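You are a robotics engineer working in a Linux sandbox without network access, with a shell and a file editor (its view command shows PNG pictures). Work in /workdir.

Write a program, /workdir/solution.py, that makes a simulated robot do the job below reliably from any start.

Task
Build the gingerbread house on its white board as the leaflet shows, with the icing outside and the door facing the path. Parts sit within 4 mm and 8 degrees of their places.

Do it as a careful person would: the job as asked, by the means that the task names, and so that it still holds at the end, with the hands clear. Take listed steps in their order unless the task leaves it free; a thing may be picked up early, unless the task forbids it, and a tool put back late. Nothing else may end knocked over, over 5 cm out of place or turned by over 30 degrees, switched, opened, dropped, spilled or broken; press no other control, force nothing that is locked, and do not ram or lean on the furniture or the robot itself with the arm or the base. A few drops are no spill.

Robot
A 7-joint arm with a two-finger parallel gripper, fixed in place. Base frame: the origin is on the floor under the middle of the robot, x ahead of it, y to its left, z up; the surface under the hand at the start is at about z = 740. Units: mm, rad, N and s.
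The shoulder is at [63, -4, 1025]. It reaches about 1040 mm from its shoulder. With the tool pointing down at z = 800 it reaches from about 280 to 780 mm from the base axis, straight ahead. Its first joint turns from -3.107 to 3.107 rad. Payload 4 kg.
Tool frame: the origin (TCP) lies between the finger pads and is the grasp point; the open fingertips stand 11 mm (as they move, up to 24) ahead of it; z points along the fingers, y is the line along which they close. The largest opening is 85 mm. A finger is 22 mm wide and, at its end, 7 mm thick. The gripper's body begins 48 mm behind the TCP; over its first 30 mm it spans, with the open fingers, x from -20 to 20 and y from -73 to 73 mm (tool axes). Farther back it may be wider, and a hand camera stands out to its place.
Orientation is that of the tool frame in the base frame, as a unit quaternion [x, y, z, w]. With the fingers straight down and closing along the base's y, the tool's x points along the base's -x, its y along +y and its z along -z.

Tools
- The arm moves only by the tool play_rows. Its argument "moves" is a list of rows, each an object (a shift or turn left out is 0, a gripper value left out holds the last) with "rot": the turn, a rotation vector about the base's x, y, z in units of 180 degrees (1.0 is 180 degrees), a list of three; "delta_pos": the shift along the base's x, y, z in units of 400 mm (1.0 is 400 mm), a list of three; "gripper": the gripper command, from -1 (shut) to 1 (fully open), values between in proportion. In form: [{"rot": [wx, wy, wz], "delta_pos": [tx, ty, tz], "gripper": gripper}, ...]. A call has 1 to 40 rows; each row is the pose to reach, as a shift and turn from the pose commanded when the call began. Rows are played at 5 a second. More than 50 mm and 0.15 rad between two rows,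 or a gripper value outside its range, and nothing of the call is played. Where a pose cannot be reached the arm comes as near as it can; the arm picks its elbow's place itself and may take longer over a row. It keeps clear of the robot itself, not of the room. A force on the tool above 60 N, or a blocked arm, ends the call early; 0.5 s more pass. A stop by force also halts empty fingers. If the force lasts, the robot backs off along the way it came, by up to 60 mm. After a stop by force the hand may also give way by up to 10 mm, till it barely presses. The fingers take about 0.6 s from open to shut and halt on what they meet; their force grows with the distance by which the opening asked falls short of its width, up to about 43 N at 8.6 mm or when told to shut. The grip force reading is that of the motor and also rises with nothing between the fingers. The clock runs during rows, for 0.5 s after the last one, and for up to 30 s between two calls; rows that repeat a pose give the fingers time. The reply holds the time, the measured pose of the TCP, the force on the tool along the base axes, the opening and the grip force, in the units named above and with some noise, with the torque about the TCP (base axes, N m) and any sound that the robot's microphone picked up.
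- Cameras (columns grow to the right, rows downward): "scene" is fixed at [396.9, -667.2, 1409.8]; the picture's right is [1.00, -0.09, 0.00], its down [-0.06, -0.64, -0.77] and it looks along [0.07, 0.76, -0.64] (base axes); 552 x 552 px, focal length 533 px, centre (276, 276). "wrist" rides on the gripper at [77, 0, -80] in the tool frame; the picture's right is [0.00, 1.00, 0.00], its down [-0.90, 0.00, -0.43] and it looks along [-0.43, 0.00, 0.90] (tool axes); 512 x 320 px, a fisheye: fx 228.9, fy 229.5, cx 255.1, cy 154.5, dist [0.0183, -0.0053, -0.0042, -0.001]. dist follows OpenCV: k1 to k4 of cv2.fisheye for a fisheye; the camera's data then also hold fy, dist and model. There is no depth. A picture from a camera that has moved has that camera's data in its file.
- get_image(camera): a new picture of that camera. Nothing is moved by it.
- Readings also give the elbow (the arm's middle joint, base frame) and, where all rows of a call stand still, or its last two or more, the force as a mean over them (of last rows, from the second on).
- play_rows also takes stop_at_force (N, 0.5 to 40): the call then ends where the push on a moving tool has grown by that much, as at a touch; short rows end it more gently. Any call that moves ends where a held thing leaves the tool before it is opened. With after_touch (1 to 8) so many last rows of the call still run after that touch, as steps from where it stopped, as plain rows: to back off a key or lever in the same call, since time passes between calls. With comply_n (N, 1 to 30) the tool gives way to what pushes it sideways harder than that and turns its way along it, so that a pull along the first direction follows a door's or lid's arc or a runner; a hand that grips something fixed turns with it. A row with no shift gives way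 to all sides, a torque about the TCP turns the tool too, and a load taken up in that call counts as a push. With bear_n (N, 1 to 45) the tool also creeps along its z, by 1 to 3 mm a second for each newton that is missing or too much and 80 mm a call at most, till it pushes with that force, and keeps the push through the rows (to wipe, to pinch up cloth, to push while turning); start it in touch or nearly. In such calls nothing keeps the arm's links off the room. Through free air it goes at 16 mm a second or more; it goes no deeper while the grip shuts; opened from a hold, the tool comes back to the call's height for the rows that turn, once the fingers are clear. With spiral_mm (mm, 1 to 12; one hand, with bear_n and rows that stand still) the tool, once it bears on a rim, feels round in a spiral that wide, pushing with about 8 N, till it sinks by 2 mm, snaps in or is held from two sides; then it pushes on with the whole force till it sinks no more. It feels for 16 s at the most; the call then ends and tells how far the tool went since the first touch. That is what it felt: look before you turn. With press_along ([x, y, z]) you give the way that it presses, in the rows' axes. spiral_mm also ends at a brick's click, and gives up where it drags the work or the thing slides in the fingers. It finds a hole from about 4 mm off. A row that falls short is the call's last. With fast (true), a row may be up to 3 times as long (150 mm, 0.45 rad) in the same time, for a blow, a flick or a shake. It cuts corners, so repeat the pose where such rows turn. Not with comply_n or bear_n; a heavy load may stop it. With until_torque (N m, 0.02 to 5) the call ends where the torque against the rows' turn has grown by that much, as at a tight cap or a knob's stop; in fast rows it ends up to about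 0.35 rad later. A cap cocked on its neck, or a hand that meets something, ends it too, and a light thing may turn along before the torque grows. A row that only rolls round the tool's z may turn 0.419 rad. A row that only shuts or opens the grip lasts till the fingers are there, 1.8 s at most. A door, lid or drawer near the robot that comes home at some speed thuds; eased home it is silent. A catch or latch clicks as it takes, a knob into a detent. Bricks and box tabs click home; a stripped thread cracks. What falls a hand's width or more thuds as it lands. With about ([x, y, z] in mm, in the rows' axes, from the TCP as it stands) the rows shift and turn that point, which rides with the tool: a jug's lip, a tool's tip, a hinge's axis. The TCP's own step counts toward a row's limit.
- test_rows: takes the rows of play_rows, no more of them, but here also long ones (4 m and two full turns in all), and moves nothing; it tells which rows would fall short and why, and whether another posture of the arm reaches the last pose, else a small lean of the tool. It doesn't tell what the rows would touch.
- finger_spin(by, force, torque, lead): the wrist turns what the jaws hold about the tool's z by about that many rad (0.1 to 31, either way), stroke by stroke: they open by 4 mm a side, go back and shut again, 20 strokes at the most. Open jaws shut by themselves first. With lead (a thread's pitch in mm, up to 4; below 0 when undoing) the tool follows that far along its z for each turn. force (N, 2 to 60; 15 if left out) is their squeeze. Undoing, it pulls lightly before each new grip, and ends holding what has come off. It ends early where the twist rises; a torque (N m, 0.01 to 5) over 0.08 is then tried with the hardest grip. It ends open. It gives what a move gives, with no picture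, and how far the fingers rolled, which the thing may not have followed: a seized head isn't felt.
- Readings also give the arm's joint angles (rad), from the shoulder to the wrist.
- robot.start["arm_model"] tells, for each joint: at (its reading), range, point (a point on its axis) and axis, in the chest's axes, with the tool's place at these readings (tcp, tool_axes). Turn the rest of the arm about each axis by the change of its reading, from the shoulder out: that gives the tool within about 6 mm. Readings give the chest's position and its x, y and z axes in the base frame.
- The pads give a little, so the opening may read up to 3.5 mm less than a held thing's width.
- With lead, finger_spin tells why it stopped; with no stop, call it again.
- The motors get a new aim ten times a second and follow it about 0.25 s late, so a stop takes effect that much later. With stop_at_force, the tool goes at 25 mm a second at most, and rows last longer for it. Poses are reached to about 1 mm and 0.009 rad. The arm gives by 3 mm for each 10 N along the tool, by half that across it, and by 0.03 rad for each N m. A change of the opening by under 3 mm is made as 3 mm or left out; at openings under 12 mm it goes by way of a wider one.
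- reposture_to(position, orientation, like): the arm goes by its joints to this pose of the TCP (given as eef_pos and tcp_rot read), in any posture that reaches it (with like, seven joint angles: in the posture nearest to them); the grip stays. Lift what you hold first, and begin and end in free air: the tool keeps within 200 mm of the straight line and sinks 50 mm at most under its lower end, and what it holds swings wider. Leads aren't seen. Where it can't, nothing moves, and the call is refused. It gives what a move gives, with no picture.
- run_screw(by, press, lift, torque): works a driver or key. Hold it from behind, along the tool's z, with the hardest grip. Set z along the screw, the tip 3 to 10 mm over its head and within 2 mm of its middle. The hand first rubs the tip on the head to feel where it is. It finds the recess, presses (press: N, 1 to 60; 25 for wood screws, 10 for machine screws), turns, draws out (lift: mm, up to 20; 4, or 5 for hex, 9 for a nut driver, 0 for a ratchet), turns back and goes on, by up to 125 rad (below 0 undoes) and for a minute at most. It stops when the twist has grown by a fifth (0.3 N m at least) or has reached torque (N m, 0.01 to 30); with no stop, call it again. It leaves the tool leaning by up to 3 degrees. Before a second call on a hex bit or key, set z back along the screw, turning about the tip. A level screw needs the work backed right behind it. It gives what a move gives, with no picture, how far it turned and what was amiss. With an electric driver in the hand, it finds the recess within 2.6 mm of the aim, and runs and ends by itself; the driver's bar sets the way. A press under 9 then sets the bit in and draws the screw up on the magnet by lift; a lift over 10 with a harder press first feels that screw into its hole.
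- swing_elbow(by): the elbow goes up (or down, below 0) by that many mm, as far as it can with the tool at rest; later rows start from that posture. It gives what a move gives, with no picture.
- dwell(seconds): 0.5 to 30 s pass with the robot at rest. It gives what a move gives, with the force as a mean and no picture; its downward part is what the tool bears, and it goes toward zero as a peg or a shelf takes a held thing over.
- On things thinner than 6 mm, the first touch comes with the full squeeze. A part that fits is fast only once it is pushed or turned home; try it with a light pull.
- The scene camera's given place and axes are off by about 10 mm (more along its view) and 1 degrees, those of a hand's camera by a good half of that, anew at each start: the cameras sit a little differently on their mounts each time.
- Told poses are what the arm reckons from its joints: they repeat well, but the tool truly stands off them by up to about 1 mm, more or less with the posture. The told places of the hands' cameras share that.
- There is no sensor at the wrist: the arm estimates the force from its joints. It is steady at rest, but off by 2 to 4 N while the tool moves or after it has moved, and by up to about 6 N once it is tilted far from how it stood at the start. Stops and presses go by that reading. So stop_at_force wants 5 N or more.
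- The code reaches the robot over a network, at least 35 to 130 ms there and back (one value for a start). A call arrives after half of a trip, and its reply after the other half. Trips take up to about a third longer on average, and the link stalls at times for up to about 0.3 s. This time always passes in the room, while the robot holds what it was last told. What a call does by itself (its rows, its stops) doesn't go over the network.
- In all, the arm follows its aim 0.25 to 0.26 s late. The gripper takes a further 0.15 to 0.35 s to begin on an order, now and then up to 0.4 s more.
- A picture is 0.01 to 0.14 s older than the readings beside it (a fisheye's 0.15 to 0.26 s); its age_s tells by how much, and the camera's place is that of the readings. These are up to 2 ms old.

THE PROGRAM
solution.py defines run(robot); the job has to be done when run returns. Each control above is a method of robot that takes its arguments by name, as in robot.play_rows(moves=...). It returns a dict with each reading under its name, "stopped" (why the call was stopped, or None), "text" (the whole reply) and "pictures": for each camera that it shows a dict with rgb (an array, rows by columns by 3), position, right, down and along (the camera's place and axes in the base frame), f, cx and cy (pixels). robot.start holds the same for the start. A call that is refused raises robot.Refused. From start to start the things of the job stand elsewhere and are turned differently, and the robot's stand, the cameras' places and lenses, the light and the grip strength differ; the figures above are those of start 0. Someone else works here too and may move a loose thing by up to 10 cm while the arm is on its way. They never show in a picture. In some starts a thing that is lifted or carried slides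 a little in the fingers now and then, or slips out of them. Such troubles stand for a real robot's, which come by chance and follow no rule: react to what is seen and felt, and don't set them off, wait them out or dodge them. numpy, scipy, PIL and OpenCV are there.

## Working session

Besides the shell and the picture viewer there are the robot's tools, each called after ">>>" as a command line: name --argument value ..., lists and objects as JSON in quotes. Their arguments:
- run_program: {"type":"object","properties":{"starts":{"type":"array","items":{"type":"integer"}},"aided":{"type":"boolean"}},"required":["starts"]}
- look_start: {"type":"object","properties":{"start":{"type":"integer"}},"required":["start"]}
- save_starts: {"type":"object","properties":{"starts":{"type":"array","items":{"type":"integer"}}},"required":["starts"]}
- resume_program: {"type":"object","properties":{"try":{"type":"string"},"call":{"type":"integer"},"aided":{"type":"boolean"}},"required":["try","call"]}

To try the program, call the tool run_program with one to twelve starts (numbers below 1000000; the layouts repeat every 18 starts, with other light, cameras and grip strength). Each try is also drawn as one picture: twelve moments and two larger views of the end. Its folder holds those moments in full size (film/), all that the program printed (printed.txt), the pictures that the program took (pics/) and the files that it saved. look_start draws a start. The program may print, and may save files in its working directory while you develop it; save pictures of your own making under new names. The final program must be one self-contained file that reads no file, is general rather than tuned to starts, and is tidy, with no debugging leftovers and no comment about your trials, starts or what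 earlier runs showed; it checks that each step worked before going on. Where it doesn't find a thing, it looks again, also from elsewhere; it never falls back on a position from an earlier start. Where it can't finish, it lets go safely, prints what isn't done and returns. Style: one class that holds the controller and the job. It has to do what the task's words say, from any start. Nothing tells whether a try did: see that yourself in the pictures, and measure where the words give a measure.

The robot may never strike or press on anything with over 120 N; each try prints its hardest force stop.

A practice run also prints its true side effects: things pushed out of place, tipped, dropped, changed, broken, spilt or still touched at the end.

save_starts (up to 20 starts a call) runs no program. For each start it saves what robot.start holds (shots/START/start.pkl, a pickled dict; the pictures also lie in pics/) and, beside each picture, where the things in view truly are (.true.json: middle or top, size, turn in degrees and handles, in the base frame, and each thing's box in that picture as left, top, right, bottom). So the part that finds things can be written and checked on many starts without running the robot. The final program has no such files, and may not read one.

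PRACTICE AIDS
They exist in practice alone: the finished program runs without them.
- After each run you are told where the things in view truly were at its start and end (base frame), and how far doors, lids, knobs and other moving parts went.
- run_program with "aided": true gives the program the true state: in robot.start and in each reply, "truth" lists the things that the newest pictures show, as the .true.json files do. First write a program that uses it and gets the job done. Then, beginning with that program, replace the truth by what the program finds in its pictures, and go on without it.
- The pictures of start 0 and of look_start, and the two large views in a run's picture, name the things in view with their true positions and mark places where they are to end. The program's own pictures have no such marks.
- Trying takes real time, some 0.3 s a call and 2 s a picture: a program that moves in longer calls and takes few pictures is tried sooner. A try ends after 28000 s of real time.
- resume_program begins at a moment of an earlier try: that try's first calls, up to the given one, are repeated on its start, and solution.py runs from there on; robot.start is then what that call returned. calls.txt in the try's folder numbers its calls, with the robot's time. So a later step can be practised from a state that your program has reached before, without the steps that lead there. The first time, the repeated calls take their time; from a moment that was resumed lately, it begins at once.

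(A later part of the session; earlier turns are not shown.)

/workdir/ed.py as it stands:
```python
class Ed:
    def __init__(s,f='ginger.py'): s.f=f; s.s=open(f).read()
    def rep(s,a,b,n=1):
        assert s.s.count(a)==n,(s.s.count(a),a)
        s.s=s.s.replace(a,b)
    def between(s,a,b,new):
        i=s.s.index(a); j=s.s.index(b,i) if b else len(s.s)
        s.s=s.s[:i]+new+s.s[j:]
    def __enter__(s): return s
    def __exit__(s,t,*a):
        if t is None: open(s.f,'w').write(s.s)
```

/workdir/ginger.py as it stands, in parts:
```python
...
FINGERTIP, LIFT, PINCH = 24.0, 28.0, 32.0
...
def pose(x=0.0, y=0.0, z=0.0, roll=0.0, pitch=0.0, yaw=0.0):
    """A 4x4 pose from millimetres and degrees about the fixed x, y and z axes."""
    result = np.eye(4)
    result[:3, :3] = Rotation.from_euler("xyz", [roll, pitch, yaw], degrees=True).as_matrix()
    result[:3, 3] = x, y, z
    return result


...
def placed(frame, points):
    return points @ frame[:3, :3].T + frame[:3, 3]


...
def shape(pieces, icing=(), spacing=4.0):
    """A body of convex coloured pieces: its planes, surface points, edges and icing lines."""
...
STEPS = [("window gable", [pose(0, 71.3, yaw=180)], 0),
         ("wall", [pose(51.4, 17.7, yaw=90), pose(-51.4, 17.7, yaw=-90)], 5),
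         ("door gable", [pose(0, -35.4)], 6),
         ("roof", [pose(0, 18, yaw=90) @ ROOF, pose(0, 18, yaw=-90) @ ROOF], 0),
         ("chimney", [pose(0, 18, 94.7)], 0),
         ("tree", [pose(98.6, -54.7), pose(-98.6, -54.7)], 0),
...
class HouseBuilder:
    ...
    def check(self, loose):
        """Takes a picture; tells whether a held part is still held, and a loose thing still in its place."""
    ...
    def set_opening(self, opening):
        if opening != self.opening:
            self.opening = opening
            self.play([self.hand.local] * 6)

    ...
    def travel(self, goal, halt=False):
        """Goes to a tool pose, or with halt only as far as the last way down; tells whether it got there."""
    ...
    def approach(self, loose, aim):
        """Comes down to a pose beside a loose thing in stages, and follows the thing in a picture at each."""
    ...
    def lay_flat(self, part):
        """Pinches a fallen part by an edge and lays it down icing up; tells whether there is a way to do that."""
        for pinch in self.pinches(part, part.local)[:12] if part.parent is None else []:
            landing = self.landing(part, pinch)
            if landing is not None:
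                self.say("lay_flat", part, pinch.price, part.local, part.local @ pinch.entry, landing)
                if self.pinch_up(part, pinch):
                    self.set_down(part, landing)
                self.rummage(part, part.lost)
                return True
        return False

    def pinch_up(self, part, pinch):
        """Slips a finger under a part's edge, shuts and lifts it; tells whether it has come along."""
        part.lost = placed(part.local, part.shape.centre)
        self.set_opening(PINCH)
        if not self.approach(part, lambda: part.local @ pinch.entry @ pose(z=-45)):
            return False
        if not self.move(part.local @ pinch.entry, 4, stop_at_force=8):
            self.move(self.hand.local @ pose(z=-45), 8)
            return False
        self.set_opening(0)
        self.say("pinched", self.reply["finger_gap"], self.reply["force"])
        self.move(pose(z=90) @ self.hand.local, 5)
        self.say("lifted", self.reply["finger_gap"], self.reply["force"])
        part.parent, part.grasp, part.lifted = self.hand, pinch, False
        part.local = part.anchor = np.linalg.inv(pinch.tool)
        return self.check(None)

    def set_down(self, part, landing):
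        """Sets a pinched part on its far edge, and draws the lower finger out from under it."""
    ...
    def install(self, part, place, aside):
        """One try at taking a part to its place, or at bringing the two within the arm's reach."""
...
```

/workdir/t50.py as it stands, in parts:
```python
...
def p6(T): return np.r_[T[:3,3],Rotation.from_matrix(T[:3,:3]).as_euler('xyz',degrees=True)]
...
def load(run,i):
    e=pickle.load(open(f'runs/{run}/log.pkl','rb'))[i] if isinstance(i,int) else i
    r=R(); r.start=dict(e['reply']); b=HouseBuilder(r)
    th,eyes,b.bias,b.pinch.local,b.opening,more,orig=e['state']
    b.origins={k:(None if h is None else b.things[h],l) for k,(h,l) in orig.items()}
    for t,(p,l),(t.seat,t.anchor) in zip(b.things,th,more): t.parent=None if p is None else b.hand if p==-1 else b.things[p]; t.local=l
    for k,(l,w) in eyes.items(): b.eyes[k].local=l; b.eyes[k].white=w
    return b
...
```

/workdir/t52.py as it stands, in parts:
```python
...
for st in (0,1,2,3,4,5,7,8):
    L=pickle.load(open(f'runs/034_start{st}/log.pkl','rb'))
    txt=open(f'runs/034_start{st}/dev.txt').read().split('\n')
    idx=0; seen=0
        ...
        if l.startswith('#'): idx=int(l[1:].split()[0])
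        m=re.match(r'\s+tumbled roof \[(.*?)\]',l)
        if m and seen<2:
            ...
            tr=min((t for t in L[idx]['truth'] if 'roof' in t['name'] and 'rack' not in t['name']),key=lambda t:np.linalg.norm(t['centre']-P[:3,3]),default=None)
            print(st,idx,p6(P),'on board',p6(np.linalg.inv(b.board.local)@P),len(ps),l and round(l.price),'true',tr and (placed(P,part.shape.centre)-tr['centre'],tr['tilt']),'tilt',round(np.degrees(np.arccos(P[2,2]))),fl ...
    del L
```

```bash
cd /workdir && cat > t54.py <<'EOF'
from t50 import *
import re
for st in (0,1,2,3,4,5,7,8):
    L=pickle.load(open(f'runs/034_start{st}/log.pkl','rb'))
    txt=open(f'runs/034_start{st}/dev.txt').read().split('\n')
    idx=0; seen=0
    for k,l in enumerate(txt):
        if l.startswith('#'): idx=int(l[1:].split()[0])
        m=re.match(r'\s+tumbled roof \[(.*?)\]',l)
        if m and seen<1:
            seen+=1
            P=pose(*map(float,m[1].split()))
            for flip in (0,180):
                b=load(f'034_start{st}',L[idx])
                part=[r for r in b.roofs if r.local is None][0]; part.local=P@pose(yaw=flip); part.tumbled=True; part.parent=None
                b.carry=lambda part,grasp,holder,seat,aside=0: print('   carry',round(grasp.price),grasp.rim,'tool',p6(part.local@grasp.tool),'to',getattr(holder,'name',None),p6(seat))
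                b.pinch_up=lambda part,pinch: print('   pinch',round(pinch.price),p6(part.local@pinch.entry))
                b.rummage=lambda *a: None
                print(st,idx,flip,p6(part.local),'on board',p6(np.linalg.inv(b.board.local)@part.local),flush=True)
                t=time.time()
                try: b.install(part,STEPS[3][1][0],0)
                except Exception as e: print('   EXC',repr(e))
                print('   %.0fs'%(time.time()-t),flush=True)
    del L
EOF
timeout 550 python t54.py
```

```text
0 79 0 [ 429.4   44.2  764.5 -160.1   -2.1  -24.4] on board [-150.6   20.8    5.3 -160.    -2.   -79.5]
   pinch 67 [371.4  87.  777.9 131.8  -3.8  46.8]
   1s
0 79 180 [429.4  44.2 764.5 160.1   2.1 155.6] on board [-150.6   20.8    5.3  160.     2.   100.5]
   pinch 67 [371.4  87.  777.9 131.8  -3.8  46.8]
   1s
1 79 0 [ 523.6   23.1  761.5 -167.2    2.5    0.7] on board [-145.6   17.3    2.5 -167.2    2.6 -102.4]
   carry 80 True tool [ 520.    24.8  773.2 -165.3   29.2    7.4] to None [ 534.4 -330.   763.2 -159.5    0.    90. ]
   19s
1 79 180 [ 523.6   23.1  761.5  167.2   -2.5 -179.3] on board [-145.6   17.3    2.5  167.2   -2.6   77.6]
   carry 80 True tool [ 520.    16.5  771.3 -165.3   29.2    7.4] to None [ 534.  -330.   763.2  159.5    0.   -90. ]
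   18s
2 79 0 [ 587.   258.   779.3 -125.7    0.3 -164.8] on board [-139.2   19.6   19.8 -125.9    0.3  -90.5]
   pinch 10 [ 615.6  239.9  827.5 -154.3   -0.3   15.2]
   1s
2 79 180 [587.  258.  779.3 125.7  -0.3  15.1] on board [-139.2   19.6   19.8  125.9   -0.3   89.5]
   pinch 10 [ 615.6  239.9  827.5 -154.3   -0.3   15.2]
   1s
3 76 0 [ 627.8  247.1  763.8 -163.9    4.   166. ] on board [ 144.8   13.4    3.6 -164.     3.9   73.4]
   carry 78 True tool [ 631.1  245.2  775.6 -161.6   28.7  173.9] to None [ 440.   214.4  763.2 -159.5    0.  -180. ]
   25s
3 76 180 [627.8 247.1 763.8 163.9  -4.  -14. ] on board [ 144.8   13.4    3.6  164.    -3.9 -106.6]
   carry 78 True tool [633.2 253.  773.3 161.6 -28.7  -6.1] to None [440.  214.  763.2 159.5   0.    0. ]
   24s
4 77 0 [559.2 -19.6 798.4  63.9  -0.  -10.7] on board [67.4 21.3 38.8 63.9 -0.  89.8]
   carry 4 False tool [553.7 -48.7 812.9 180.  -63.9  79.3] to board [33.7 18.  82.8 40.   0.  90. ]
   0s
4 77 180 [559.2 -19.6 798.4 -63.9   0.  169.3] on board [ 67.4  21.3  38.8 -63.9   0.  -90.2]
   carry 9 False tool [553.7 -48.7 812.9 180.  -63.9  79.3] to board [33.7 18.  82.8 40.   0.  90. ]
   0s
5 85 0 [ 504.5   87.5  764.7 -159.5   -0.9  -59.9] on board [-147.2   24.     5.2 -159.6   -0.8  -93.1]
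   carry 80 True tool [ 502.9   90.4  776.5 -156.7   27.9  -48.1] to None [ 629.2 -130.6  779.7 -159.5    0.   135. ]
   32s
5 85 180 [504.5  87.5 764.7 159.5   1.  120.1] on board [-147.2   24.     5.2  159.6    0.8   86.9]
   carry 80 True tool [ 496.    86.4  773.6 -156.7   27.9  -48.1] to None [ 628.9 -130.9  779.7  159.5    0.   -45. ]
   31s
7 76 0 [ 404.   158.2  778.6 -125.1   -0.   -99.5] on board [-136.9   17.3   20.  -125.1   -0.1  -91.9]
   pinch 10 [431.9 177.  827.  154.9  -0.  -99.5]
   2s
7 76 180 [404.  158.2 778.6 125.1   0.   80.5] on board [-136.9   17.3   20.   125.1    0.1   88.1]
   pinch 10 [431.9 177.  827.  154.9  -0.  -99.5]
   2s
8 77 0 [ 576.   -66.6  779.6 -126.6   -0.2   -9.7] on board [-135.9   20.9   19.7 -126.7   -0.1  -91.1]
   pinch 20 [556.9 -40.2 825.9 163.4  -0.2  -9.7]
   1s
8 77 180 [576.  -66.6 779.6 126.6   0.2 170.3] on board [-135.9   20.9   19.7  126.7    0.1   88.9]
   pinch 20 [556.9 -40.2 825.9 163.4  -0.2  -9.7]
   1s
```

>>> run_program --starts '[0,1,2,3,5,7]' --aided true

```text
start 0: the program ran to its end; ended at 431 s after 239 calls; force stops 0; side effects: none; picture: runs/035_start0/film.png
truly, at the start (base frame, mm): slotted house board middle [532.0, 155.0, 750.0], turned 55.0 degrees; gingerbread window gable middle [602.0, 445.0, 807.0], turned -86.0 degrees; gingerbread door gable middle [542.0, 442.0, 807.0], turned -86.0 degrees; gingerbread wall middle [482.0, 438.0, 783.0], turned -86.0 degrees; gingerbread roof middle [564.0, -139.0, 768.0], turned -77.0 degrees; gingerbread fir tree middle [360.0, 472.0, 784.0], turned -86.0 degrees; peppermint stick middle [634.0, -62.0, 781.0], turned -77.0 degrees; gingerbread wall middle [422.0, 434.0, 783.0], turned -86.0 degrees; gingerbread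 roof middle [426.0, -261.0, 768.0], turned -138.0 degrees; gingerbread fir tree middle [365.0, 388.0, 784.0], turned -86.0 degrees; peppermint stick middle [661.0, -179.0, 781.0], turned -77.0 degrees; gingerbread chimney middle [749.0, -99.0, 767.0], turned -90.0 degrees; wall rack middle [482.0, 438.0, 748.0], turned -86.0 degrees
truly, at the end (base frame, mm): slotted house board middle [532.0, 155.0, 750.0], turned 55.0 degrees; gingerbread window gable middle [474.0, 196.0, 811.0], turned -125.0 degrees; gingerbread door gable middle [561.0, 135.0, 811.0], turned 55.0 degrees; gingerbread roof middle [493.0, 131.0, 851.0], turned -35.0 degrees; gingerbread fir tree middle [360.0, 472.0, 784.0], turned -86.0 degrees; peppermint stick middle [634.0, -62.0, 781.0], turned -77.0 degrees; gingerbread wall middle [488.0, 123.0, 787.0], turned -35.0 degrees; gingerbread roof middle [541.0, 200.0, 851.0], turned 145.0 degrees; gingerbread fir tree middle [365.0, 388.0, 784.0], turned -86.0 degrees; peppermint stick middle [661.0, -179.0, 781.0], turned -77.0 degrees; gingerbread chimney middle [749.0, -99.0, 767.0], turned -90.0 degrees; roof rack middle [525.0, -148.0, 748.0], turned -77.0 degrees; leaflet middle [843.0, 197.0, 873.0], turned -80.0 degrees; wall rack middle [482.0, 438.0, 748.0], turned -86.0 degrees
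Stopped: enough. Not done: tree, tree, chimney, stick, stick.

start 1: the program ran to its end; ended at 570 s after 291 calls; force stops 0; side effects: none; picture: runs/035_start1/film.png
truly, at the start (base frame, mm): slotted house board middle [508.0, 170.0, 750.0], turned 103.0 degrees; gingerbread window gable middle [663.0, 454.0, 807.0], turned -84.0 degrees; gingerbread door gable middle [603.0, 448.0, 807.0], turned -84.0 degrees; gingerbread wall middle [544.0, 441.0, 783.0], turned -84.0 degrees; gingerbread roof middle [584.0, -200.0, 768.0], turned 86.0 degrees; gingerbread fir tree middle [420.0, 471.0, 784.0], turned -84.0 degrees; peppermint stick middle [669.0, -60.0, 781.0], turned -87.0 degrees; gingerbread wall middle [484.0, 435.0, 783.0], turned -84.0 degrees; gingerbread roof middle [439.0, -169.0, 768.0], turned -165.0 degrees; gingerbread fir tree middle [429.0, 387.0, 784.0], turned -84.0 degrees; peppermint stick middle [675.0, -180.0, 781.0], turned -87.0 degrees; gingerbread chimney middle [815.0, -86.0, 767.0], turned -42.0 degrees; roof rack middle [547.0, -127.0, 748.0], turned -87.0 degrees
truly, at the end (base frame, mm): slotted house board middle [508.0, 170.0, 750.0], turned 103.0 degrees; gingerbread window gable middle [439.0, 154.0, 811.0], turned -77.0 degrees; gingerbread door gable middle [542.0, 178.0, 811.0], turned 103.0 degrees; gingerbread wall middle [503.0, 116.0, 787.0], turned 13.0 degrees; gingerbread roof middle [500.0, 124.0, 851.0], turned 13.0 degrees; gingerbread fir tree middle [420.0, 471.0, 784.0], turned -84.0 degrees; peppermint stick middle [669.0, -60.0, 781.0], turned -87.0 degrees; gingerbread wall middle [479.0, 216.0, 787.0], turned -167.0 degrees; gingerbread roof middle [481.0, 207.0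, 851.0], turned -167.0 degrees; gingerbread fir tree middle [428.0, 387.0, 784.0], turned -84.0 degrees; peppermint stick middle [675.0, -180.0, 781.0], turned -87.0 degrees; gingerbread chimney middle [815.0, -86.0, 767.0], turned -42.0 degrees; wall rack middle [543.0, 441.0, 748.0], turned -84.0 degrees; leaflet middle [891.0, 215.0, 873.0], turned -86.0 degrees
Stopped: enough. Not done: tree, tree, chimney, stick, stick.

start 2: the program ran to its end; ended at 547 s after 264 calls; force stops 0; side effects: none; picture: runs/035_start2/film.png
truly, at the start (base frame, mm): slotted house board middle [604.0, 119.0, 750.0], turned -74.0 degrees; gingerbread window gable middle [613.0, 439.0, 807.0], turned -76.0 degrees; gingerbread door gable middle [555.0, 425.0, 807.0], turned -76.0 degrees; gingerbread wall middle [497.0, 410.0, 783.0], turned -76.0 degrees; gingerbread roof middle [552.0, -197.0, 768.0], turned 78.0 degrees; gingerbread fir tree middle [370.0, 422.0, 784.0], turned -76.0 degrees; peppermint stick middle [642.0, -143.0, 781.0], turned -88.0 degrees; gingerbread wall middle [439.0, 396.0, 783.0], turned -76.0 degrees; gingerbread roof middle [374.0, -163.0, 768.0], turned -103.0 degrees; gingerbread fir tree middle [391.0, 341.0, 784.0], turned -76.0 degrees; peppermint stick middle [646.0, -263.0, 781.0], turned -88.0 degrees; gingerbread chimney middle [706.0, -93.0, 767.0], turned -179.0 degrees; wall rack middle [497.0, 410.0, 748.0], turned -76.0 degrees
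truly, at the end (base frame, mm): slotted house board middle [604.0, 119.0, 750.0], turned -74.0 degrees; gingerbread window gable middle [672.0, 139.0, 811.0], turned 106.0 degrees; gingerbread door gable middle [570.0, 110.0, 811.0], turned -74.0 degrees; gingerbread wall middle [636.0, 74.0, 787.0], turned 16.0 degrees; gingerbread roof middle [610.0, 165.0, 851.0], turned -164.0 degrees; gingerbread fir tree middle [370.0, 422.0, 784.0], turned -76.0 degrees; peppermint stick middle [642.0, -143.0, 781.0], turned -88.0 degrees; gingerbread roof middle [632.0, 84.0, 851.0], turned 16.0 degrees; gingerbread fir tree middle [391.0, 341.0, 784.0], turned -76.0 degrees; peppermint stick middle [646.0, -263.0, 781.0], turned -88.0 degrees; gingerbread chimney middle [707.0, -97.0, 767.0], turned -173.0 degrees; leaflet middle [859.0, 131.0, 873.0], turned -90.0 degrees; roof rack middle [519.0, -207.0, 748.0], turned -88.0 degrees
Stopped: enough. Not done: tree, tree, chimney, stick, stick.

start 3: the program ran to its end; ended at 1167 s after 377 calls; force stops 0; side effects: none; picture: runs/035_start3/film.png
truly, at the start (base frame, mm): slotted house board middle [647.0, 104.0, 750.0], turned 93.0 degrees; gingerbread window gable middle [719.0, 418.0, 807.0], turned -83.0 degrees; gingerbread door gable middle [659.0, 411.0, 807.0], turned -83.0 degrees; gingerbread wall middle [600.0, 403.0, 783.0], turned -83.0 degrees; gingerbread roof middle [627.0, -164.0, 768.0], turned -95.0 degrees; gingerbread fir tree middle [475.0, 430.0, 784.0], turned -83.0 degrees; peppermint stick middle [717.0, -111.0, 781.0], turned -95.0 degrees; gingerbread wall middle [540.0, 395.0, 783.0], turned -83.0 degrees; gingerbread roof middle [476.0, -152.0, 768.0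], turned 150.0 degrees; gingerbread fir tree middle [486.0, 346.0, 784.0], turned -83.0 degrees; peppermint stick middle [707.0, -231.0, 781.0], turned -95.0 degrees; gingerbread chimney middle [784.0, -106.0, 767.0], turned -81.0 degrees; roof rack middle [587.0, -161.0, 748.0], turned -95.0 degrees
truly, at the end (base frame, mm): slotted house board middle [647.0, 104.0, 750.0], turned 93.0 degrees; gingerbread window gable middle [576.0, 100.0, 811.0], turned -87.0 degrees; gingerbread door gable middle [683.0, 106.0, 811.0], turned 93.0 degrees; gingerbread wall middle [632.0, 51.0, 787.0], turned 3.0 degrees; gingerbread roof middle [518.0, -153.0, 769.0], turned -1.0 degrees; gingerbread fir tree middle [475.0, 430.0, 784.0], turned -83.0 degrees; peppermint stick middle [717.0, -111.0, 781.0], turned -95.0 degrees; gingerbread wall middle [627.0, 154.0, 787.0], turned -177.0 degrees; gingerbread roof middle [627.0, 145.0, 851.0], turned -177.0 degrees; gingerbread fir tree middle [486.0, 346.0, 784.0], turned -83.0 degrees; peppermint stick middle [707.0, -231.0, 781.0], turned -95.0 degrees; gingerbread chimney middle [784.0, -106.0, 767.0], turned -81.0 degrees; roof rack middle [587.0, -161.0, 748.0], turned -95.0 degrees; leaflet middle [959.0, 0.0, 873.0], turned -77.0 degrees
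Stopped: the roof doesn't get to its place. Not done: tree, tree, roof, chimney, stick, stick.

start 5: the program ran to its end; ended at 456 s after 234 calls; force stops 0; side effects: none; picture: runs/035_start5/film.png
truly, at the start (base frame, mm): slotted house board middle [640.0, 149.0, 750.0], turned 33.0 degrees; gingerbread window gable middle [729.0, 480.0, 807.0], turned -76.0 degrees; gingerbread door gable middle [671.0, 466.0, 807.0], turned -76.0 degrees; gingerbread wall middle [612.0, 451.0, 783.0], turned -76.0 degrees; gingerbread roof middle [645.0, -132.0, 768.0], turned -88.0 degrees; gingerbread fir tree middle [486.0, 463.0, 784.0], turned -76.0 degrees; peppermint stick middle [728.0, -69.0, 781.0], turned -88.0 degrees; gingerbread wall middle [554.0, 437.0, 783.0], turned -76.0 degrees; gingerbread roof middle [494.0, -180.0, 768.0], turned -63.0 degrees; gingerbread fir tree middle [506.0, 381.0, 784.0], turned -76.0 degrees; peppermint stick middle [732.0, -189.0, 781.0], turned -88.0 degrees; gingerbread chimney middle [805.0, -61.0, 767.0], turned 159.0 degrees; roof rack middle [605.0, -133.0, 748.0], turned -88.0 degrees
truly, at the end (base frame, mm): slotted house board middle [640.0, 149.0, 750.0], turned 33.0 degrees; gingerbread window gable middle [601.0, 209.0, 811.0], turned -147.0 degrees; gingerbread door gable middle [659.0, 120.0, 811.0], turned 33.0 degrees; gingerbread roof middle [595.0, 141.0, 851.0], turned -57.0 degrees; gingerbread fir tree middle [463.0, 484.0, 784.0], turned -94.0 degrees; peppermint stick middle [728.0, -69.0, 781.0], turned -88.0 degrees; gingerbread wall middle [673.0, 192.0, 787.0], turned 123.0 degrees; gingerbread roof middle [752.0, 242.0, 752.0], turned 110.0 degrees; gingerbread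 fir tree middle [457.0, 400.0, 784.0], turned -94.0 degrees; peppermint stick middle [732.0, -189.0, 781.0], turned -88.0 degrees; gingerbread chimney middle [805.0, -61.0, 767.0], turned 159.0 degrees; roof rack middle [605.0, -133.0, 748.0], turned -88.0 degrees; leaflet middle [941.0, 219.0, 873.0], turned -96.0 degrees
Stopped: the arm can't take the roof to its place. Not done: tree, tree, roof, chimney, stick, stick.

start 7: the program ran to its end; ended at 721 s after 356 calls; force stops 0; side effects: none; picture: runs/035_start7/film.png
truly, at the start (base frame, mm): slotted house board middle [537.0, 122.0, 750.0], turned -7.0 degrees; gingerbread window gable middle [662.0, 362.0, 807.0], turned -89.0 degrees; gingerbread door gable middle [602.0, 360.0, 807.0], turned -89.0 degrees; gingerbread wall middle [542.0, 359.0, 783.0], turned -89.0 degrees; gingerbread roof middle [585.0, -116.0, 768.0], turned -93.0 degrees; gingerbread fir tree middle [421.0, 398.0, 784.0], turned -89.0 degrees; peppermint stick middle [673.0, -62.0, 781.0], turned -93.0 degrees; gingerbread wall middle [482.0, 358.0, 783.0], turned -89.0 degrees; gingerbread roof middle [460.0, -109.0, 768.0], turned -93.0 degrees; gingerbread fir tree middle [423.0, 314.0, 784.0], turned -89.0 degrees; peppermint stick middle [666.0, -182.0, 781.0], turned -93.0 degrees; gingerbread chimney middle [725.0, -120.0, 767.0], turned 119.0 degrees; roof rack middle [545.0, -114.0, 748.0], turned -93.0 degrees
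truly, at the end (base frame, mm): slotted house board middle [537.0, 122.0, 750.0], turned -7.0 degrees; gingerbread window gable middle [547.0, 194.0, 811.0], turned 173.0 degrees; gingerbread door gable middle [533.0, 87.0, 811.0], turned -7.0 degrees; gingerbread wall middle [591.0, 134.0, 787.0], turned 83.0 degrees; gingerbread roof middle [582.0, 135.0, 851.0], turned 83.0 degrees; gingerbread fir tree middle [421.0, 398.0, 784.0], turned -89.0 degrees; peppermint stick middle [673.0, -62.0, 781.0], turned -94.0 degrees; gingerbread wall middle [489.0, 147.0, 787.0], turned -97.0 degrees; gingerbread roof middle [498.0, 146.0, 851.0], turned -97.0 degrees; gingerbread fir tree middle [423.0, 314.0, 784.0], turned -89.0 degrees; peppermint stick middle [666.0, -182.0, 781.0], turned -94.0 degrees; gingerbread chimney middle [725.0, -120.0, 767.0], turned 119.0 degrees; wall rack middle [542.0, 359.0, 748.0], turned -89.0 degrees; leaflet middle [909.0, 235.0, 873.0], turned -94.0 degrees; roof rack middle [545.0, -114.0, 748.0], turned -94.0 degrees
Stopped: enough. Not done: tree, tree, chimney, stick, stick.
```

```bash
cd /workdir && for s in 0 1 2 3 5 7; do echo "== $s"; grep "SABOTAGE\|tumbled\|lay_flat\|pinched\|lifted\|carry roof\|Stopped\|dropped\|shift" runs/035_start$s/dev.txt | cut -c1-220; done
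```

```text
== 0
   carry roof 9.33 [  0.   0.  33. 180.   0.  90.] [497.45 138.22 843.81  39.92  -0.17 -34.78]
   SABOTAGE over roof 42.41
   dropped roof
   tumbled roof [478.07 107.49 800.42  62.36   0.48 -34.6 ] 1.69 0.89
   carry roof 19.57 [  0.     0.59  35.31 180.   -20.   -90.  ] [535.8  192.27 844.67  39.99   0.01 145.  ]
   carry roof 8.44 [  0.   0.  33. 180.   0.  90.] [497.63 137.93 843.22  39.95  -0.14 -34.76]
Stopped: enough.
== 1
   carry roof 1.57 [ -0.  -0.  33. 180.   0. -90.] [496.76 131.76 841.71  39.92  -0.16  13.02]
   SABOTAGE over roof 30.74
   dropped roof
   tumbled roof [ 519.83   15.89  763.3  -160.22    2.42   12.62] 1.52 0.65
   carry roof 79.31 [ -4.08  -4.25 -10.88  -0.   -27.43  -0.  ] [ 534.37 -330.    763.15 -159.5     0.     90.  ]
   lay_flat roof 10.00 [ 533.72 -330.81  763.   -159.75    1.78   86.97] [ 483.64 -377.8   790.49  120.25    1.78   86.97] [ 460.29 -312.05  797.18 -123.      0.    -60.  ]
   pinched 7.00 [ 0.6 -0.3  1.9]
   lifted 6.70 [ 0.9  1.8 -2. ]
   tumbled roof [ 518.91 -328.36  738.89    0.08    0.33  -61.24] 1.87 0.95
   carry roof 1.91 [ -0.  -0.  33. 180.   0. -90.] [498.15 131.41 841.44  40.06  -0.02  13.23]
   carry roof 2.36 [ -0.  -0.  33. 180.   0. -90.] [ 482.45  198.69  842.63   39.92    0.15 -166.92]
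Stopped: enough.
== 2
   carry roof 1.18 [ -0.  -0.  33. 180.   0. -90.] [ 612.98  155.94  842.9    39.94    0.08 -164.49]
   carry roof 4.09 [  0.   0.  33. 180.   0.  90.] [631.94  90.77 842.85  40.04   0.05  15.46]
   SABOTAGE over roof 42.85
   dropped roof
   tumbled roof [ 671.65  -45.42  763.82 -179.57   14.23    5.61] 1.69 0.85
   lay_flat roof 32.50 [ 671.65  -45.42  763.82 -179.57   14.23    5.61] [599.84 -43.04 791.18 121.51 -14.15 116.62] [ 393.56   61.95  806.93 -112.91  -10.29 -172.91]
   pinched 10.30 [1.3 1.  1.9]
   lifted 6.80 [ 1.   0.7 -2.8]
   tumbled roof [435.56  14.01 739.93  -0.45  -0.25 -62.79] 1.82 0.89
   carry roof 4.41 [  0.   0.  33. 180.   0.  90.] [632.13  89.66 842.44  40.13  -0.06  15.85]
Stopped: enough.
== 3
   carry roof 0.73 [ -0.  -0.  33. 180.   0. -90.] [ 628.83  135.96  843.91   40.15   -0.12 -177.41]
   carry roof 2.95 [  0.   0.  33. 180.   0.  90.] [631.63  68.86 843.04  40.    -0.15   2.87]
   SABOTAGE over roof 43.68
   dropped roof
   tumbled roof [ 637.94  -50.37  766.35 -176.21   -0.35    5.31] 1.81 0.91
   carry roof 86.83 [  3.52  -4.25 -11.03   0.    29.65   0.  ] [ 518.25 -158.76  780.23 -159.5     0.      0.  ]
   lay_flat roof 0.00 [ 517.38 -157.89  780.51 -159.59   -2.43   -0.5 ] [ 466.4  -107.05  803.5   110.41   -2.43   -0.5 ] [ 370.29 -312.05  797.18 -123.      0.    -60.  ]
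   tumbled roof [ 517.65 -159.    779.85 -160.17   -2.42   -0.75] 1.65 0.77
   lay_flat roof 0.00 [ 517.65 -159.    779.85 -160.17   -2.42   -0.75] [ 466.93 -107.68  802.34  109.83   -2.42   -0.75] [ 389.6     8.6   797.18 -123.      0.      0.  ]
   tumbled roof [ 517.46 -158.99  779.63 -160.18   -2.19   -0.83] 1.65 0.78
   lay_flat roof 0.00 [ 517.46 -158.99  779.63 -160.18   -2.19   -0.83] [ 466.9  -107.6   802.32  109.82   -2.19   -0.83] [ 389.6     8.6   797.18 -123.      0.      0.  ]
   tumbled roof [ 517.44 -159.07  779.76 -160.19   -2.33   -0.78] 1.63 0.77
   lay_flat roof 0.00 [ 517.44 -159.07  779.76 -160.19   -2.33   -0.78] [ 466.78 -107.72  802.31  109.81   -2.33   -0.78] [ 389.6     8.6   797.18 -123.      0.      0.  ]
   tumbled roof [ 517.59 -158.92  779.88 -160.38   -2.24   -0.9 ] 1.63 0.76
   lay_flat roof 0.00 [ 517.59 -158.92  779.88 -160.38   -2.24   -0.9 ] [ 467.08 -107.39  802.35  109.62   -2.24   -0.9 ] [ 389.6     8.6   797.18 -123.      0.      0.  ]
   tumbled roof [ 517.62 -159.22  779.66 -160.16   -2.28   -0.82] 1.63 0.76
   lay_flat roof 0.00 [ 517.62 -159.22  779.66 -160.16   -2.28   -0.82] [ 467.01 -107.85  802.28  109.84   -2.28   -0.82] [ 389.6     8.6   797.18 -123.      0.      0.  ]
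   tumbled roof [ 517.8  -157.22  779.03 -163.17   -2.21   -1.18] 1.63 0.77
   lay_flat roof 10.00 [ 517.8  -157.22  779.03 -163.17   -2.21   -1.18] [ 467.57 -107.19  800.12  116.83   -2.21   -1.18] [ 389.6     8.6   797.18 -123.      0.      0.  ]
   tumbled roof [ 517.6  -159.18  779.8  -160.23   -2.17   -0.87] 1.63 0.77
   lay_flat roof 0.00 [ 517.6  -159.18  779.8  -160.23   -2.17   -0.87] [ 467.08 -107.74  802.47  109.77   -2.17   -0.87] [ 389.6     8.6   797.18 -123.      0.      0.  ]
   tumbled roof [ 517.5  -159.02  779.75 -160.13   -2.28   -0.84] 1.64 0.78
   lay_flat roof 0.00 [ 517.5  -159.02  779.75 -160.13   -2.28   -0.84] [ 466.9  -107.64  802.4   109.87   -2.28   -0.84] [ 389.6     8.6   797.18 -123.      0.      0.  ]
   tumbled roof [ 517.63 -159.03  779.77 -160.18   -2.3    -0.81] 1.62 0.76
   lay_flat roof 0.00 [ 517.63 -159.03  779.77 -160.18   -2.3    -0.81] [ 467.   -107.66  802.36  109.82   -2.3    -0.81] [ 389.6     8.6   797.18 -123.      0.      0.  ]
   tumbled roof [ 517.46 -158.79  779.69 -160.13   -2.21   -0.79] 1.60 0.76
   lay_flat roof 0.00 [ 517.46 -158.79  779.69 -160.13   -2.21   -0.79] [ 466.85 -107.46  802.41  109.87   -2.21   -0.79] [ 389.6     8.6   797.18 -123.      0.      0.  ]
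   tumbled roof [ 517.84 -158.97  779.94 -160.04   -2.23   -0.78] 1.64 0.77
   lay_flat roof 0.00 [ 517.84 -158.97  779.94 -160.04   -2.23   -0.78] [ 467.21 -107.68  802.71  109.96   -2.23   -0.78] [ 389.6     8.6   797.18 -123.      0.      0.  ]
   tumbled roof [ 517.65 -159.07  779.85 -160.16   -2.2    -0.83] 1.64 0.77
Stopped: the roof doesn't get to its place.
== 5
   shift rack [613.46 450.69 755.63   0.17  -0.07 -76.11] [578.82 430.69 755.63   0.18  -0.01 -96.11] wall 10.58
   carry roof 12.32 [  0.   0.  33. 180.   0.  90.] [601.86 144.94 843.38  40.04  -0.2  -56.81]
   carry roof 46.83 [   0.      7.2    34.46 -180.    -40.    -90.  ] [658.72 182.25 842.69  39.73   0.21 123.25]
   SABOTAGE over roof 22.47
   dropped roof
   tumbled roof [ 754.19  242.66  765.09 -169.72    2.01  110.16] 1.78 0.91
Stopped: the arm can't take the roof to its place.
== 7
   dropped door gable
   tumbled door gable [589.54 340.8  758.07  90.02   0.37 -93.28] 1.64 0.74
   carry roof 17.57 [  1.48  -2.57  34.55 180.    10.   120.  ] [507.   144.96 841.64  39.91  -0.05 -97.53]
   carry roof 29.83 [ -0.29   0.51  35.31 180.   -20.   -60.  ] [573.27 136.14 841.2   39.96   0.03  82.47]
   SABOTAGE over roof 34.51
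   dropped roof
   tumbled roof [ 692.67  125.99  762.1  -160.07   -2.27   78.05] 1.86 0.93
   carry roof 82.01 [  4.04  -4.25 -10.89  -0.    27.59  -0.  ] [ 522.82 -108.84  777.51 -159.5     0.    135.  ]
   dropped roof
   tumbled roof [ 507.67 -124.68  777.98  157.37    0.15  134.82] 1.58 0.75
   lay_flat roof 20.00 [ 507.67 -124.68  777.98  157.37    0.15  134.82] [502.83 -58.33 806.01 132.63  -0.15 -45.18] [ 509.52 -310.4   797.4  -123.      0.    150.  ]
   pinched 10.00 [-3.2  1.5  4.5]
   lifted 6.80 [-2.4  1.2  0.4]
   tumbled roof [ 448.18 -318.87  739.31   -0.22   -0.12  -31.58] 1.81 0.90
   carry roof 22.19 [  0.     0.59  35.31 180.   -20.   -90.  ] [575.58 137.74 842.54  40.     0.    81.98]
Stopped: enough.
```

```bash
cd /workdir && awk '/lay_flat/{c++} c==1||c==2' runs/035_start3/dev.txt | grep -v guess | cut -c1-200 | head -50; echo ....; awk '/SABOTAGE/{c++} c>=1' runs/035_start5/dev.txt | grep -v guess | cut -c1-200 | head -30; cat show.py
```

```text
   lay_flat roof 0.00 [ 517.38 -157.89  780.51 -159.59   -2.43   -0.5 ] [ 466.4  -107.05  803.5   110.41   -2.43   -0.5 ] [ 370.29 -312.05  797.18 -123.      0.    -60.  ]
#109 c233 t=420 approach wrist real=635 q=[ 0.4  0.8 -0.1  1.8  1.   1.6 -1.2]
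   side 0.79 [11.18 -6.07  0.6  -0.54  0.28  0.88]
   track roof 0.81 0.93 [ 0.23  0.94  1.45 -0.53 -0.17  0.23]
#111 c236 t=423 approach wrist real=639 q=[ 0.4  1.1 -0.1  1.8  1.   1.4 -1.4]
   side 0.69 [11.34 -6.27  0.27 -0.55  0.28  0.89]
   track roof 0.37 0.58 [  2.04 -15.24  -1.26   0.16  -0.41   7.05]
#113 c239 t=432 rummage wrist real=646 q=[-0.8  0.6 -0.   1.2 -0.2  1.4 -1. ]
     TRUTH roof [518.0, -153.0, 769.0] -1.0 160 mine-true [110.2 296.   84.4]
#114 c242 t=445 rummage wrist real=653 q=[-0.2  0.7 -0.7  1.3  0.6  1.5  0.8]
     TRUTH roof [518.0, -153.0, 769.0] -1.0 160 mine-true [110.2 296.   84.4]
   track board 0.94 0.64 [ 0.08  0.2  -0.25  0.08  0.15 -0.04]
   track rack 0.00 0.00 [ 0.   -0.   -0.39 -0.02 -0.01  0.  ]
   track tray 0.79 0.81 [1.59 0.11 0.35 0.02 0.   0.51]
   side 0.88 [ 8.32 -5.22  0.31 -0.5   0.44  0.82]
   iced roof [ 517.65 -159.    779.85 -160.17   -2.42   -0.75] 69.20
   iced roof [ 517.65 -159.    779.85  160.17    2.42  179.25] 23.17
   tumbled roof [ 517.65 -159.    779.85 -160.17   -2.42   -0.75] 1.65 0.77
   lay_flat roof 0.00 [ 517.65 -159.    779.85 -160.17   -2.42   -0.75] [ 466.93 -107.68  802.34  109.83   -2.42   -0.75] [ 389.6     8.6   797.18 -123.      0.      0.  ]
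#116 c245 t=483 approach wrist real=755 q=[ 0.5  0.8 -0.1  1.8  1.   1.5 -1.2]
   side 0.81 [ 6.79 -4.7   0.54 -0.47  0.52  0.76]
   track roof 0.79 0.93 [-0.02 -0.16  1.39 -0.   -0.35  0.07]
#118 c248 t=486 approach wrist real=758 q=[ 0.5  1.1 -0.   1.8  1.   1.4 -1.4]
   side 0.70 [ 7.73 -4.83  0.36 -0.48  0.47  0.82]
   track roof 0.41 0.62 [-0.81  8.07  0.01 -0.44  0.21  1.53]
#120 c251 t=495 rummage wrist real=764 q=[-0.8  0.6  0.   1.2 -0.2  1.4 -1. ]
     TRUTH roof [518.0, -153.0, 769.0] -1.0 160 mine-true [110.2 296.4  84.1]
#121 c254 t=508 rummage wrist real=771 q=[-0.2  0.7 -0.6  1.3  0.6  1.5  0.8]
     TRUTH roof [518.0, -153.0, 769.0] -1.0 160 mine-true [110.2 296.4  84.1]
   track board 0.95 0.68 [ 0.07  0.13 -0.09  0.01 -0.02 -0.02]
   track rack 0.00 0.00 [ 0.   -0.   -0.39 -0.02 -0.01  0.  ]
   track tray 0.78 0.83 [-0.11 -0.06 -0.25 -0.01  0.02 -0.  ]
   side 0.88 [ 7.17 -5.04  0.66 -0.5   0.51  0.81]
   iced roof [ 517.46 -158.99  779.63 -160.18   -2.19   -0.83] 78.41
   iced roof [ 517.46 -158.99  779.63  160.18    2.19  179.17] 30.82
   tumbled roof [ 517.46 -158.99  779.63 -160.18   -2.19   -0.83] 1.65 0.78
....
   SABOTAGE over roof 22.47
#95 c218 t=382 sink wrist real=401 q=[ 0.4  1.   0.3  0.7 -0.2  1.5  0.4]
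     TRUTH roof [752.0, 242.0, 752.0] 110.0 170 mine-true [-68.  -43.1 127.4]
   dropped roof
#96 c221 t=387 recover wrist real=405 q=[ 0.4  1.   0.2  0.6 -0.2  1.6  0.8]
     TRUTH roof [752.0, 242.0, 752.0] 110.0 170 mine-true [-86.5 -54.9 101.2]
   choose roof [0.04 0.03 0.05] False [-3.7  -0.19  6.2   0.24 -2.5  -0.33]
   track board 0.40 0.43 [-0.83 -0.47 -0.53  0.01 -0.01 -0.07]
#97 c223 t=391 find wrist real=410 q=[ 0.4  0.8  0.1  0.8 -0.1  1.5  1.2]
   search board 0.51 0.48 [640.48 147.32 759.9   -0.19  -0.17  33.11]
   choose roof [0.06 0.06 0.08] False [ 1.34  1.33  3.86 -1.87 -0.84  0.14]
   track board 0.51 0.49 [-1.02 -1.66 -1.27 -0.17 -0.17  0.15]
#98 c225 t=399 find wrist real=428 q=[0.8 0.5 0.1 1.1 0.2 1.6 1.4]
   search board 0.61 0.60 [640.07 148.03 760.04  -0.03  -0.13  33.15]
   side 0.69 [  8.97   3.29 -16.04  -0.8    0.69  -0.45]
   choose window gable [0.69] False [-0.53  0.15 -0.03 -0.04 -0.07  0.09]
   choose door gable [nan] False [ 0.08  0.02 -0.01 -0.11  0.04  0.01]
   choose wall [nan] False [-0.09 -0.08  0.02 -0.02 -0.02 -0.03]
   choose wall [nan] False [ 0.   -0.11 -0.    0.   -0.    0.05]
   choose roof [0.14 0.16 0.16] False [-0.14  1.02 -8.03  1.14 -2.47 -0.13]
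   choose roof [0.69] False [ 0.75 -0.35 -0.42  0.11  0.09  0.16]
   present roof 0.12 0.40 [-0.11  0.34 -0.19 -0.23 -0.07  0.2 ]
#100 c228 t=407 rummage wrist real=447 q=[0.7 0.7 0.1 1.1 0.2 1.3 1.7]
     TRUTH roof [752.0, 242.0, 752.0] 110.0 170 mine-true [-156.8 -101.7   99.8]
#101 c231 t=423 rummage wrist real=456 q=[ 0.2  0.9  0.7  0.9 -0.7  1.6 -1.3]
     TRUTH roof [752.0, 242.0, 752.0] 110.0 170 mine-true [-156.8 -101.7   99.8]
   track board 0.85 0.65 [ 0.45  0.19  0.05  0.03 -0.03  0.11]
   track rack 0.97 0.89 [ 0.19 -0.63 -0.48 -0.16 -0.07  0.38]
   track tray 0.72 0.08 [-4.37  0.58  0.44 -0.02  0.06  0.11]
   side 0.82 [  8.96   3.28 -16.13  -0.79   0.68  -0.59]
from dbg import *
# show.py run:start:idx ...   (first arg 'no' = without overlay)
a=sys.argv[1:]; over=True
if a[0]=='no': over=False; a=a[1:]
m=blank(0); ims=[]; cache={}
s=2 if len(a)<=4 else 1.25
for x in a:
    r,st,i=map(int,x.split(':'))
    if (r,st) not in cache: cache={(r,st):load(r,st)}
    p=restore(m,cache[r,st][i]); ims.append(draw(m,p,None if over else [],s=s)); cv2.putText(ims[-1],x,(5,25),0,.8,(0,255,255),2)
sheet(ims,2 if len(a)<=4 else 3)
```

```bash
cd /workdir && python show.py 35:3:109 35:3:111 35:5:100 35:5:101
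```

```text
(no output)
```

View /workdir/v/a.png

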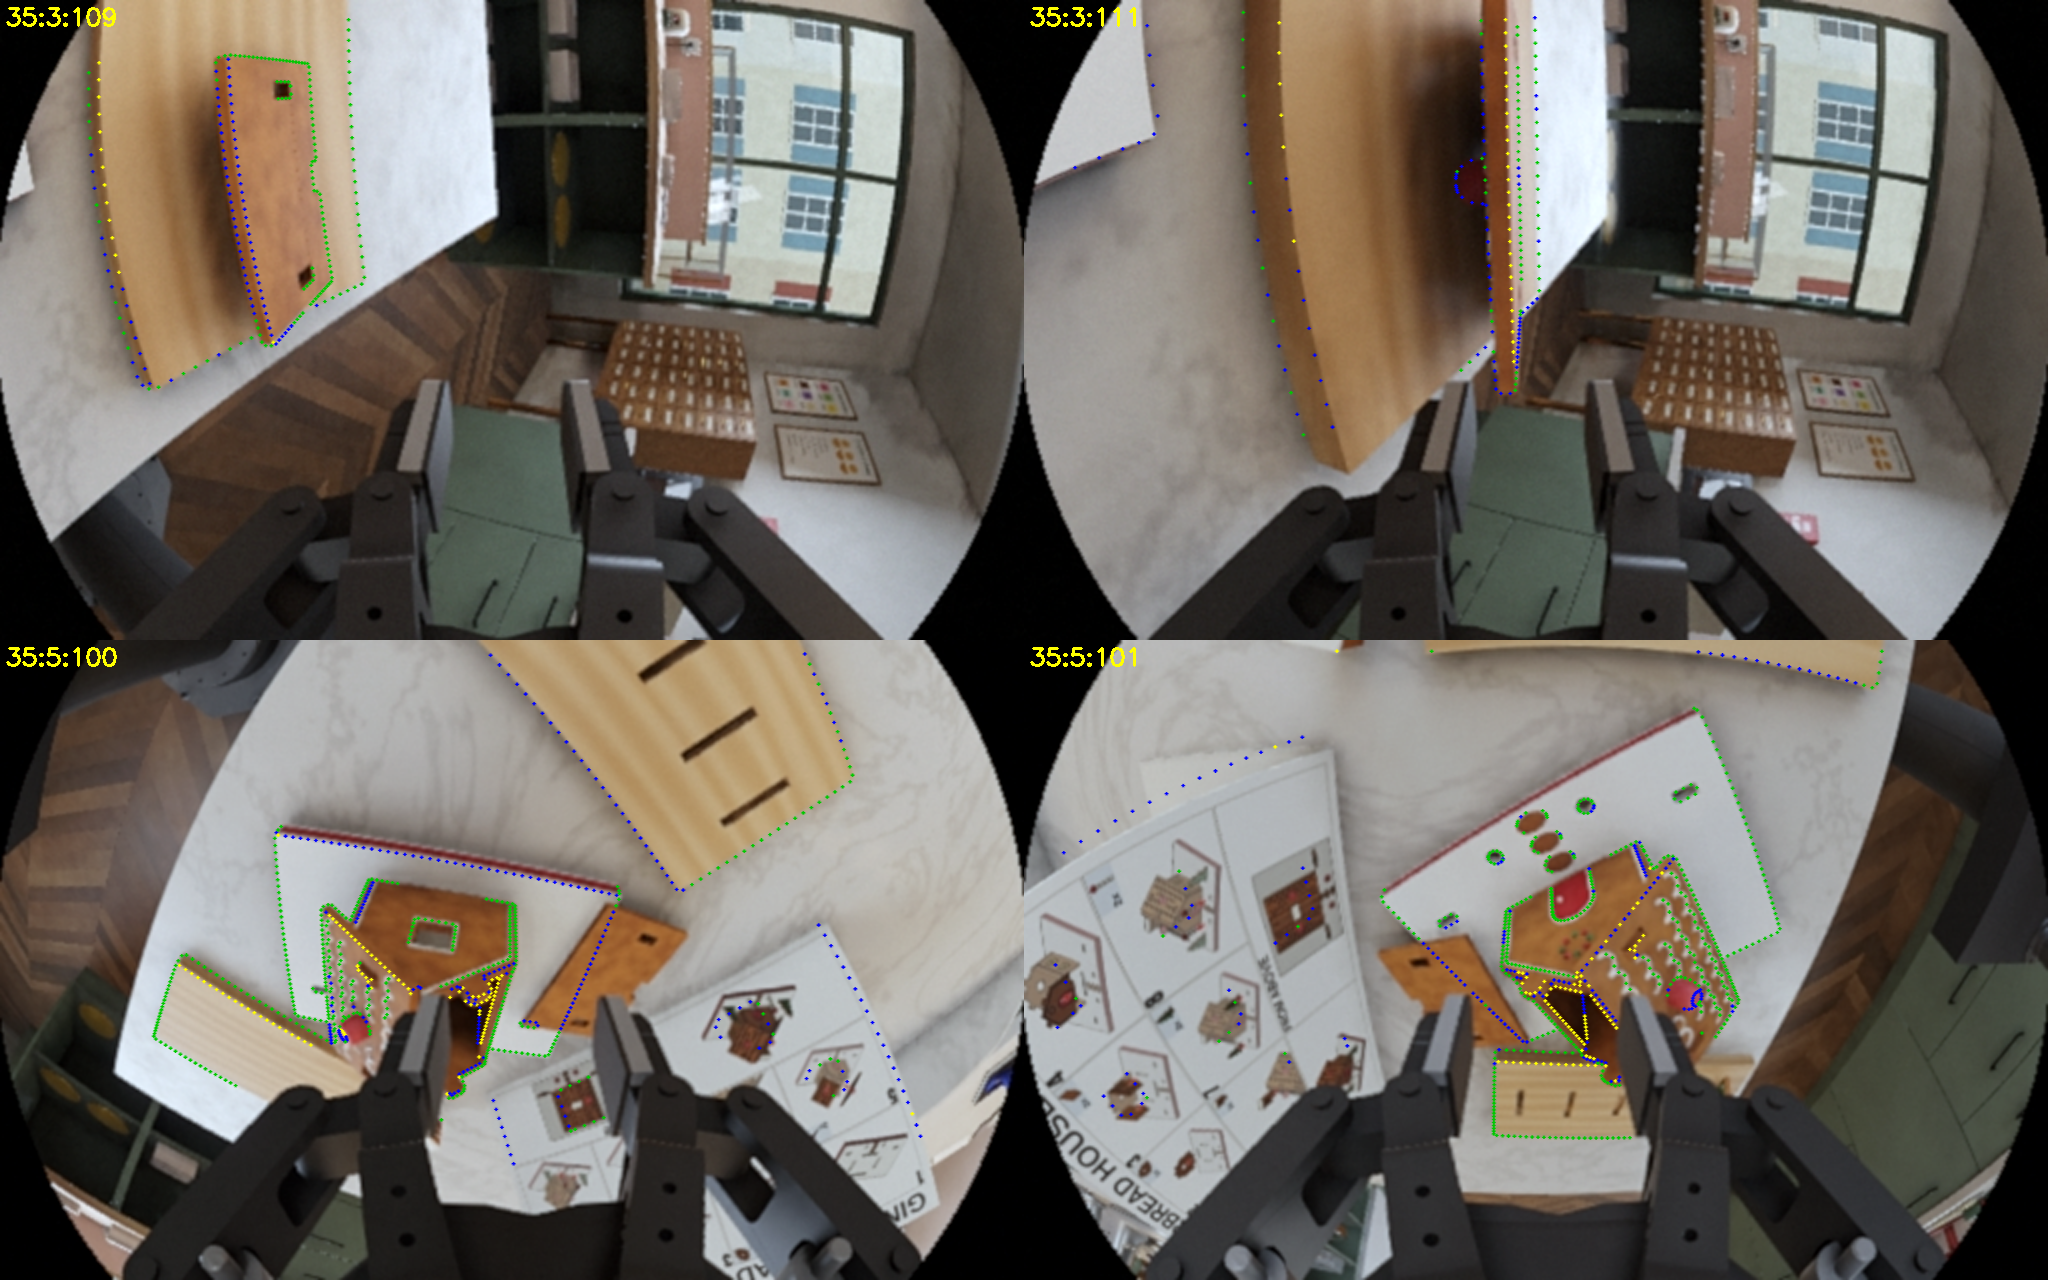

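```bash
cd /workdir && cat > e15.py <<'EOF'
from ed import *
with Ed() as e:
    e.rep('''                if self.pinch_up(part, pinch):
                    self.set_down(part, landing)
''','''                if self.pinch_up(part, pinch):
                    self.set_down(part, landing)
                else:
                    part.edges = [edge for edge in part.edges if edge is not pinch.edge]
''')
    e.rep('''        part.lost = placed(part.local, part.shape.centre)
        self.set_opening(PINCH)
        if not self.approach(part, lambda: part.local @ pinch.entry @ pose(z=-45)):
            return False
''','''        part.lost, before = placed(part.local, part.shape.centre), pinch.entry @ pose(z=-45)
        self.set_opening(PINCH)
        if not (self.travel(part.local @ before, halt=True) and self.check(part) and self.travel(part.local @ before)):
            return False
''')
EOF
python e15.py && grep -n "def pinch_up" -A 20 ginger.py | head -24
```

```text
1512:    def pinch_up(self, part, pinch):
1513-        """Slips a finger under a part's edge, shuts and lifts it; tells whether it has come along."""
1514-        part.lost, before = placed(part.local, part.shape.centre), pinch.entry @ pose(z=-45)
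1515-        self.set_opening(PINCH)
1516-        if not (self.travel(part.local @ before, halt=True) and self.check(part) and self.travel(part.local @ before)):
1517-            return False
1518-        if not self.move(part.local @ pinch.entry, 4, stop_at_force=8):
1519-            self.move(self.hand.local @ pose(z=-45), 8)
1520-            return False
1521-        self.set_opening(0)
1522-        self.say("pinched", self.reply["finger_gap"], self.reply["force"])
1523-        self.move(pose(z=90) @ self.hand.local, 5)
1524-        self.say("lifted", self.reply["finger_gap"], self.reply["force"])
1525-        part.parent, part.grasp, part.lifted = self.hand, pinch, False
1526-        part.local = part.anchor = np.linalg.inv(pinch.tool)
1527-        return self.check(None)
1528-
1529-    def set_down(self, part, landing):
1530-        """Sets a pinched part on its far edge, and draws the lower finger out from under it."""
1531-        self.approach(None, lambda: pose(z=40) @ landing)
1532-        if part.parent is self.hand:
```

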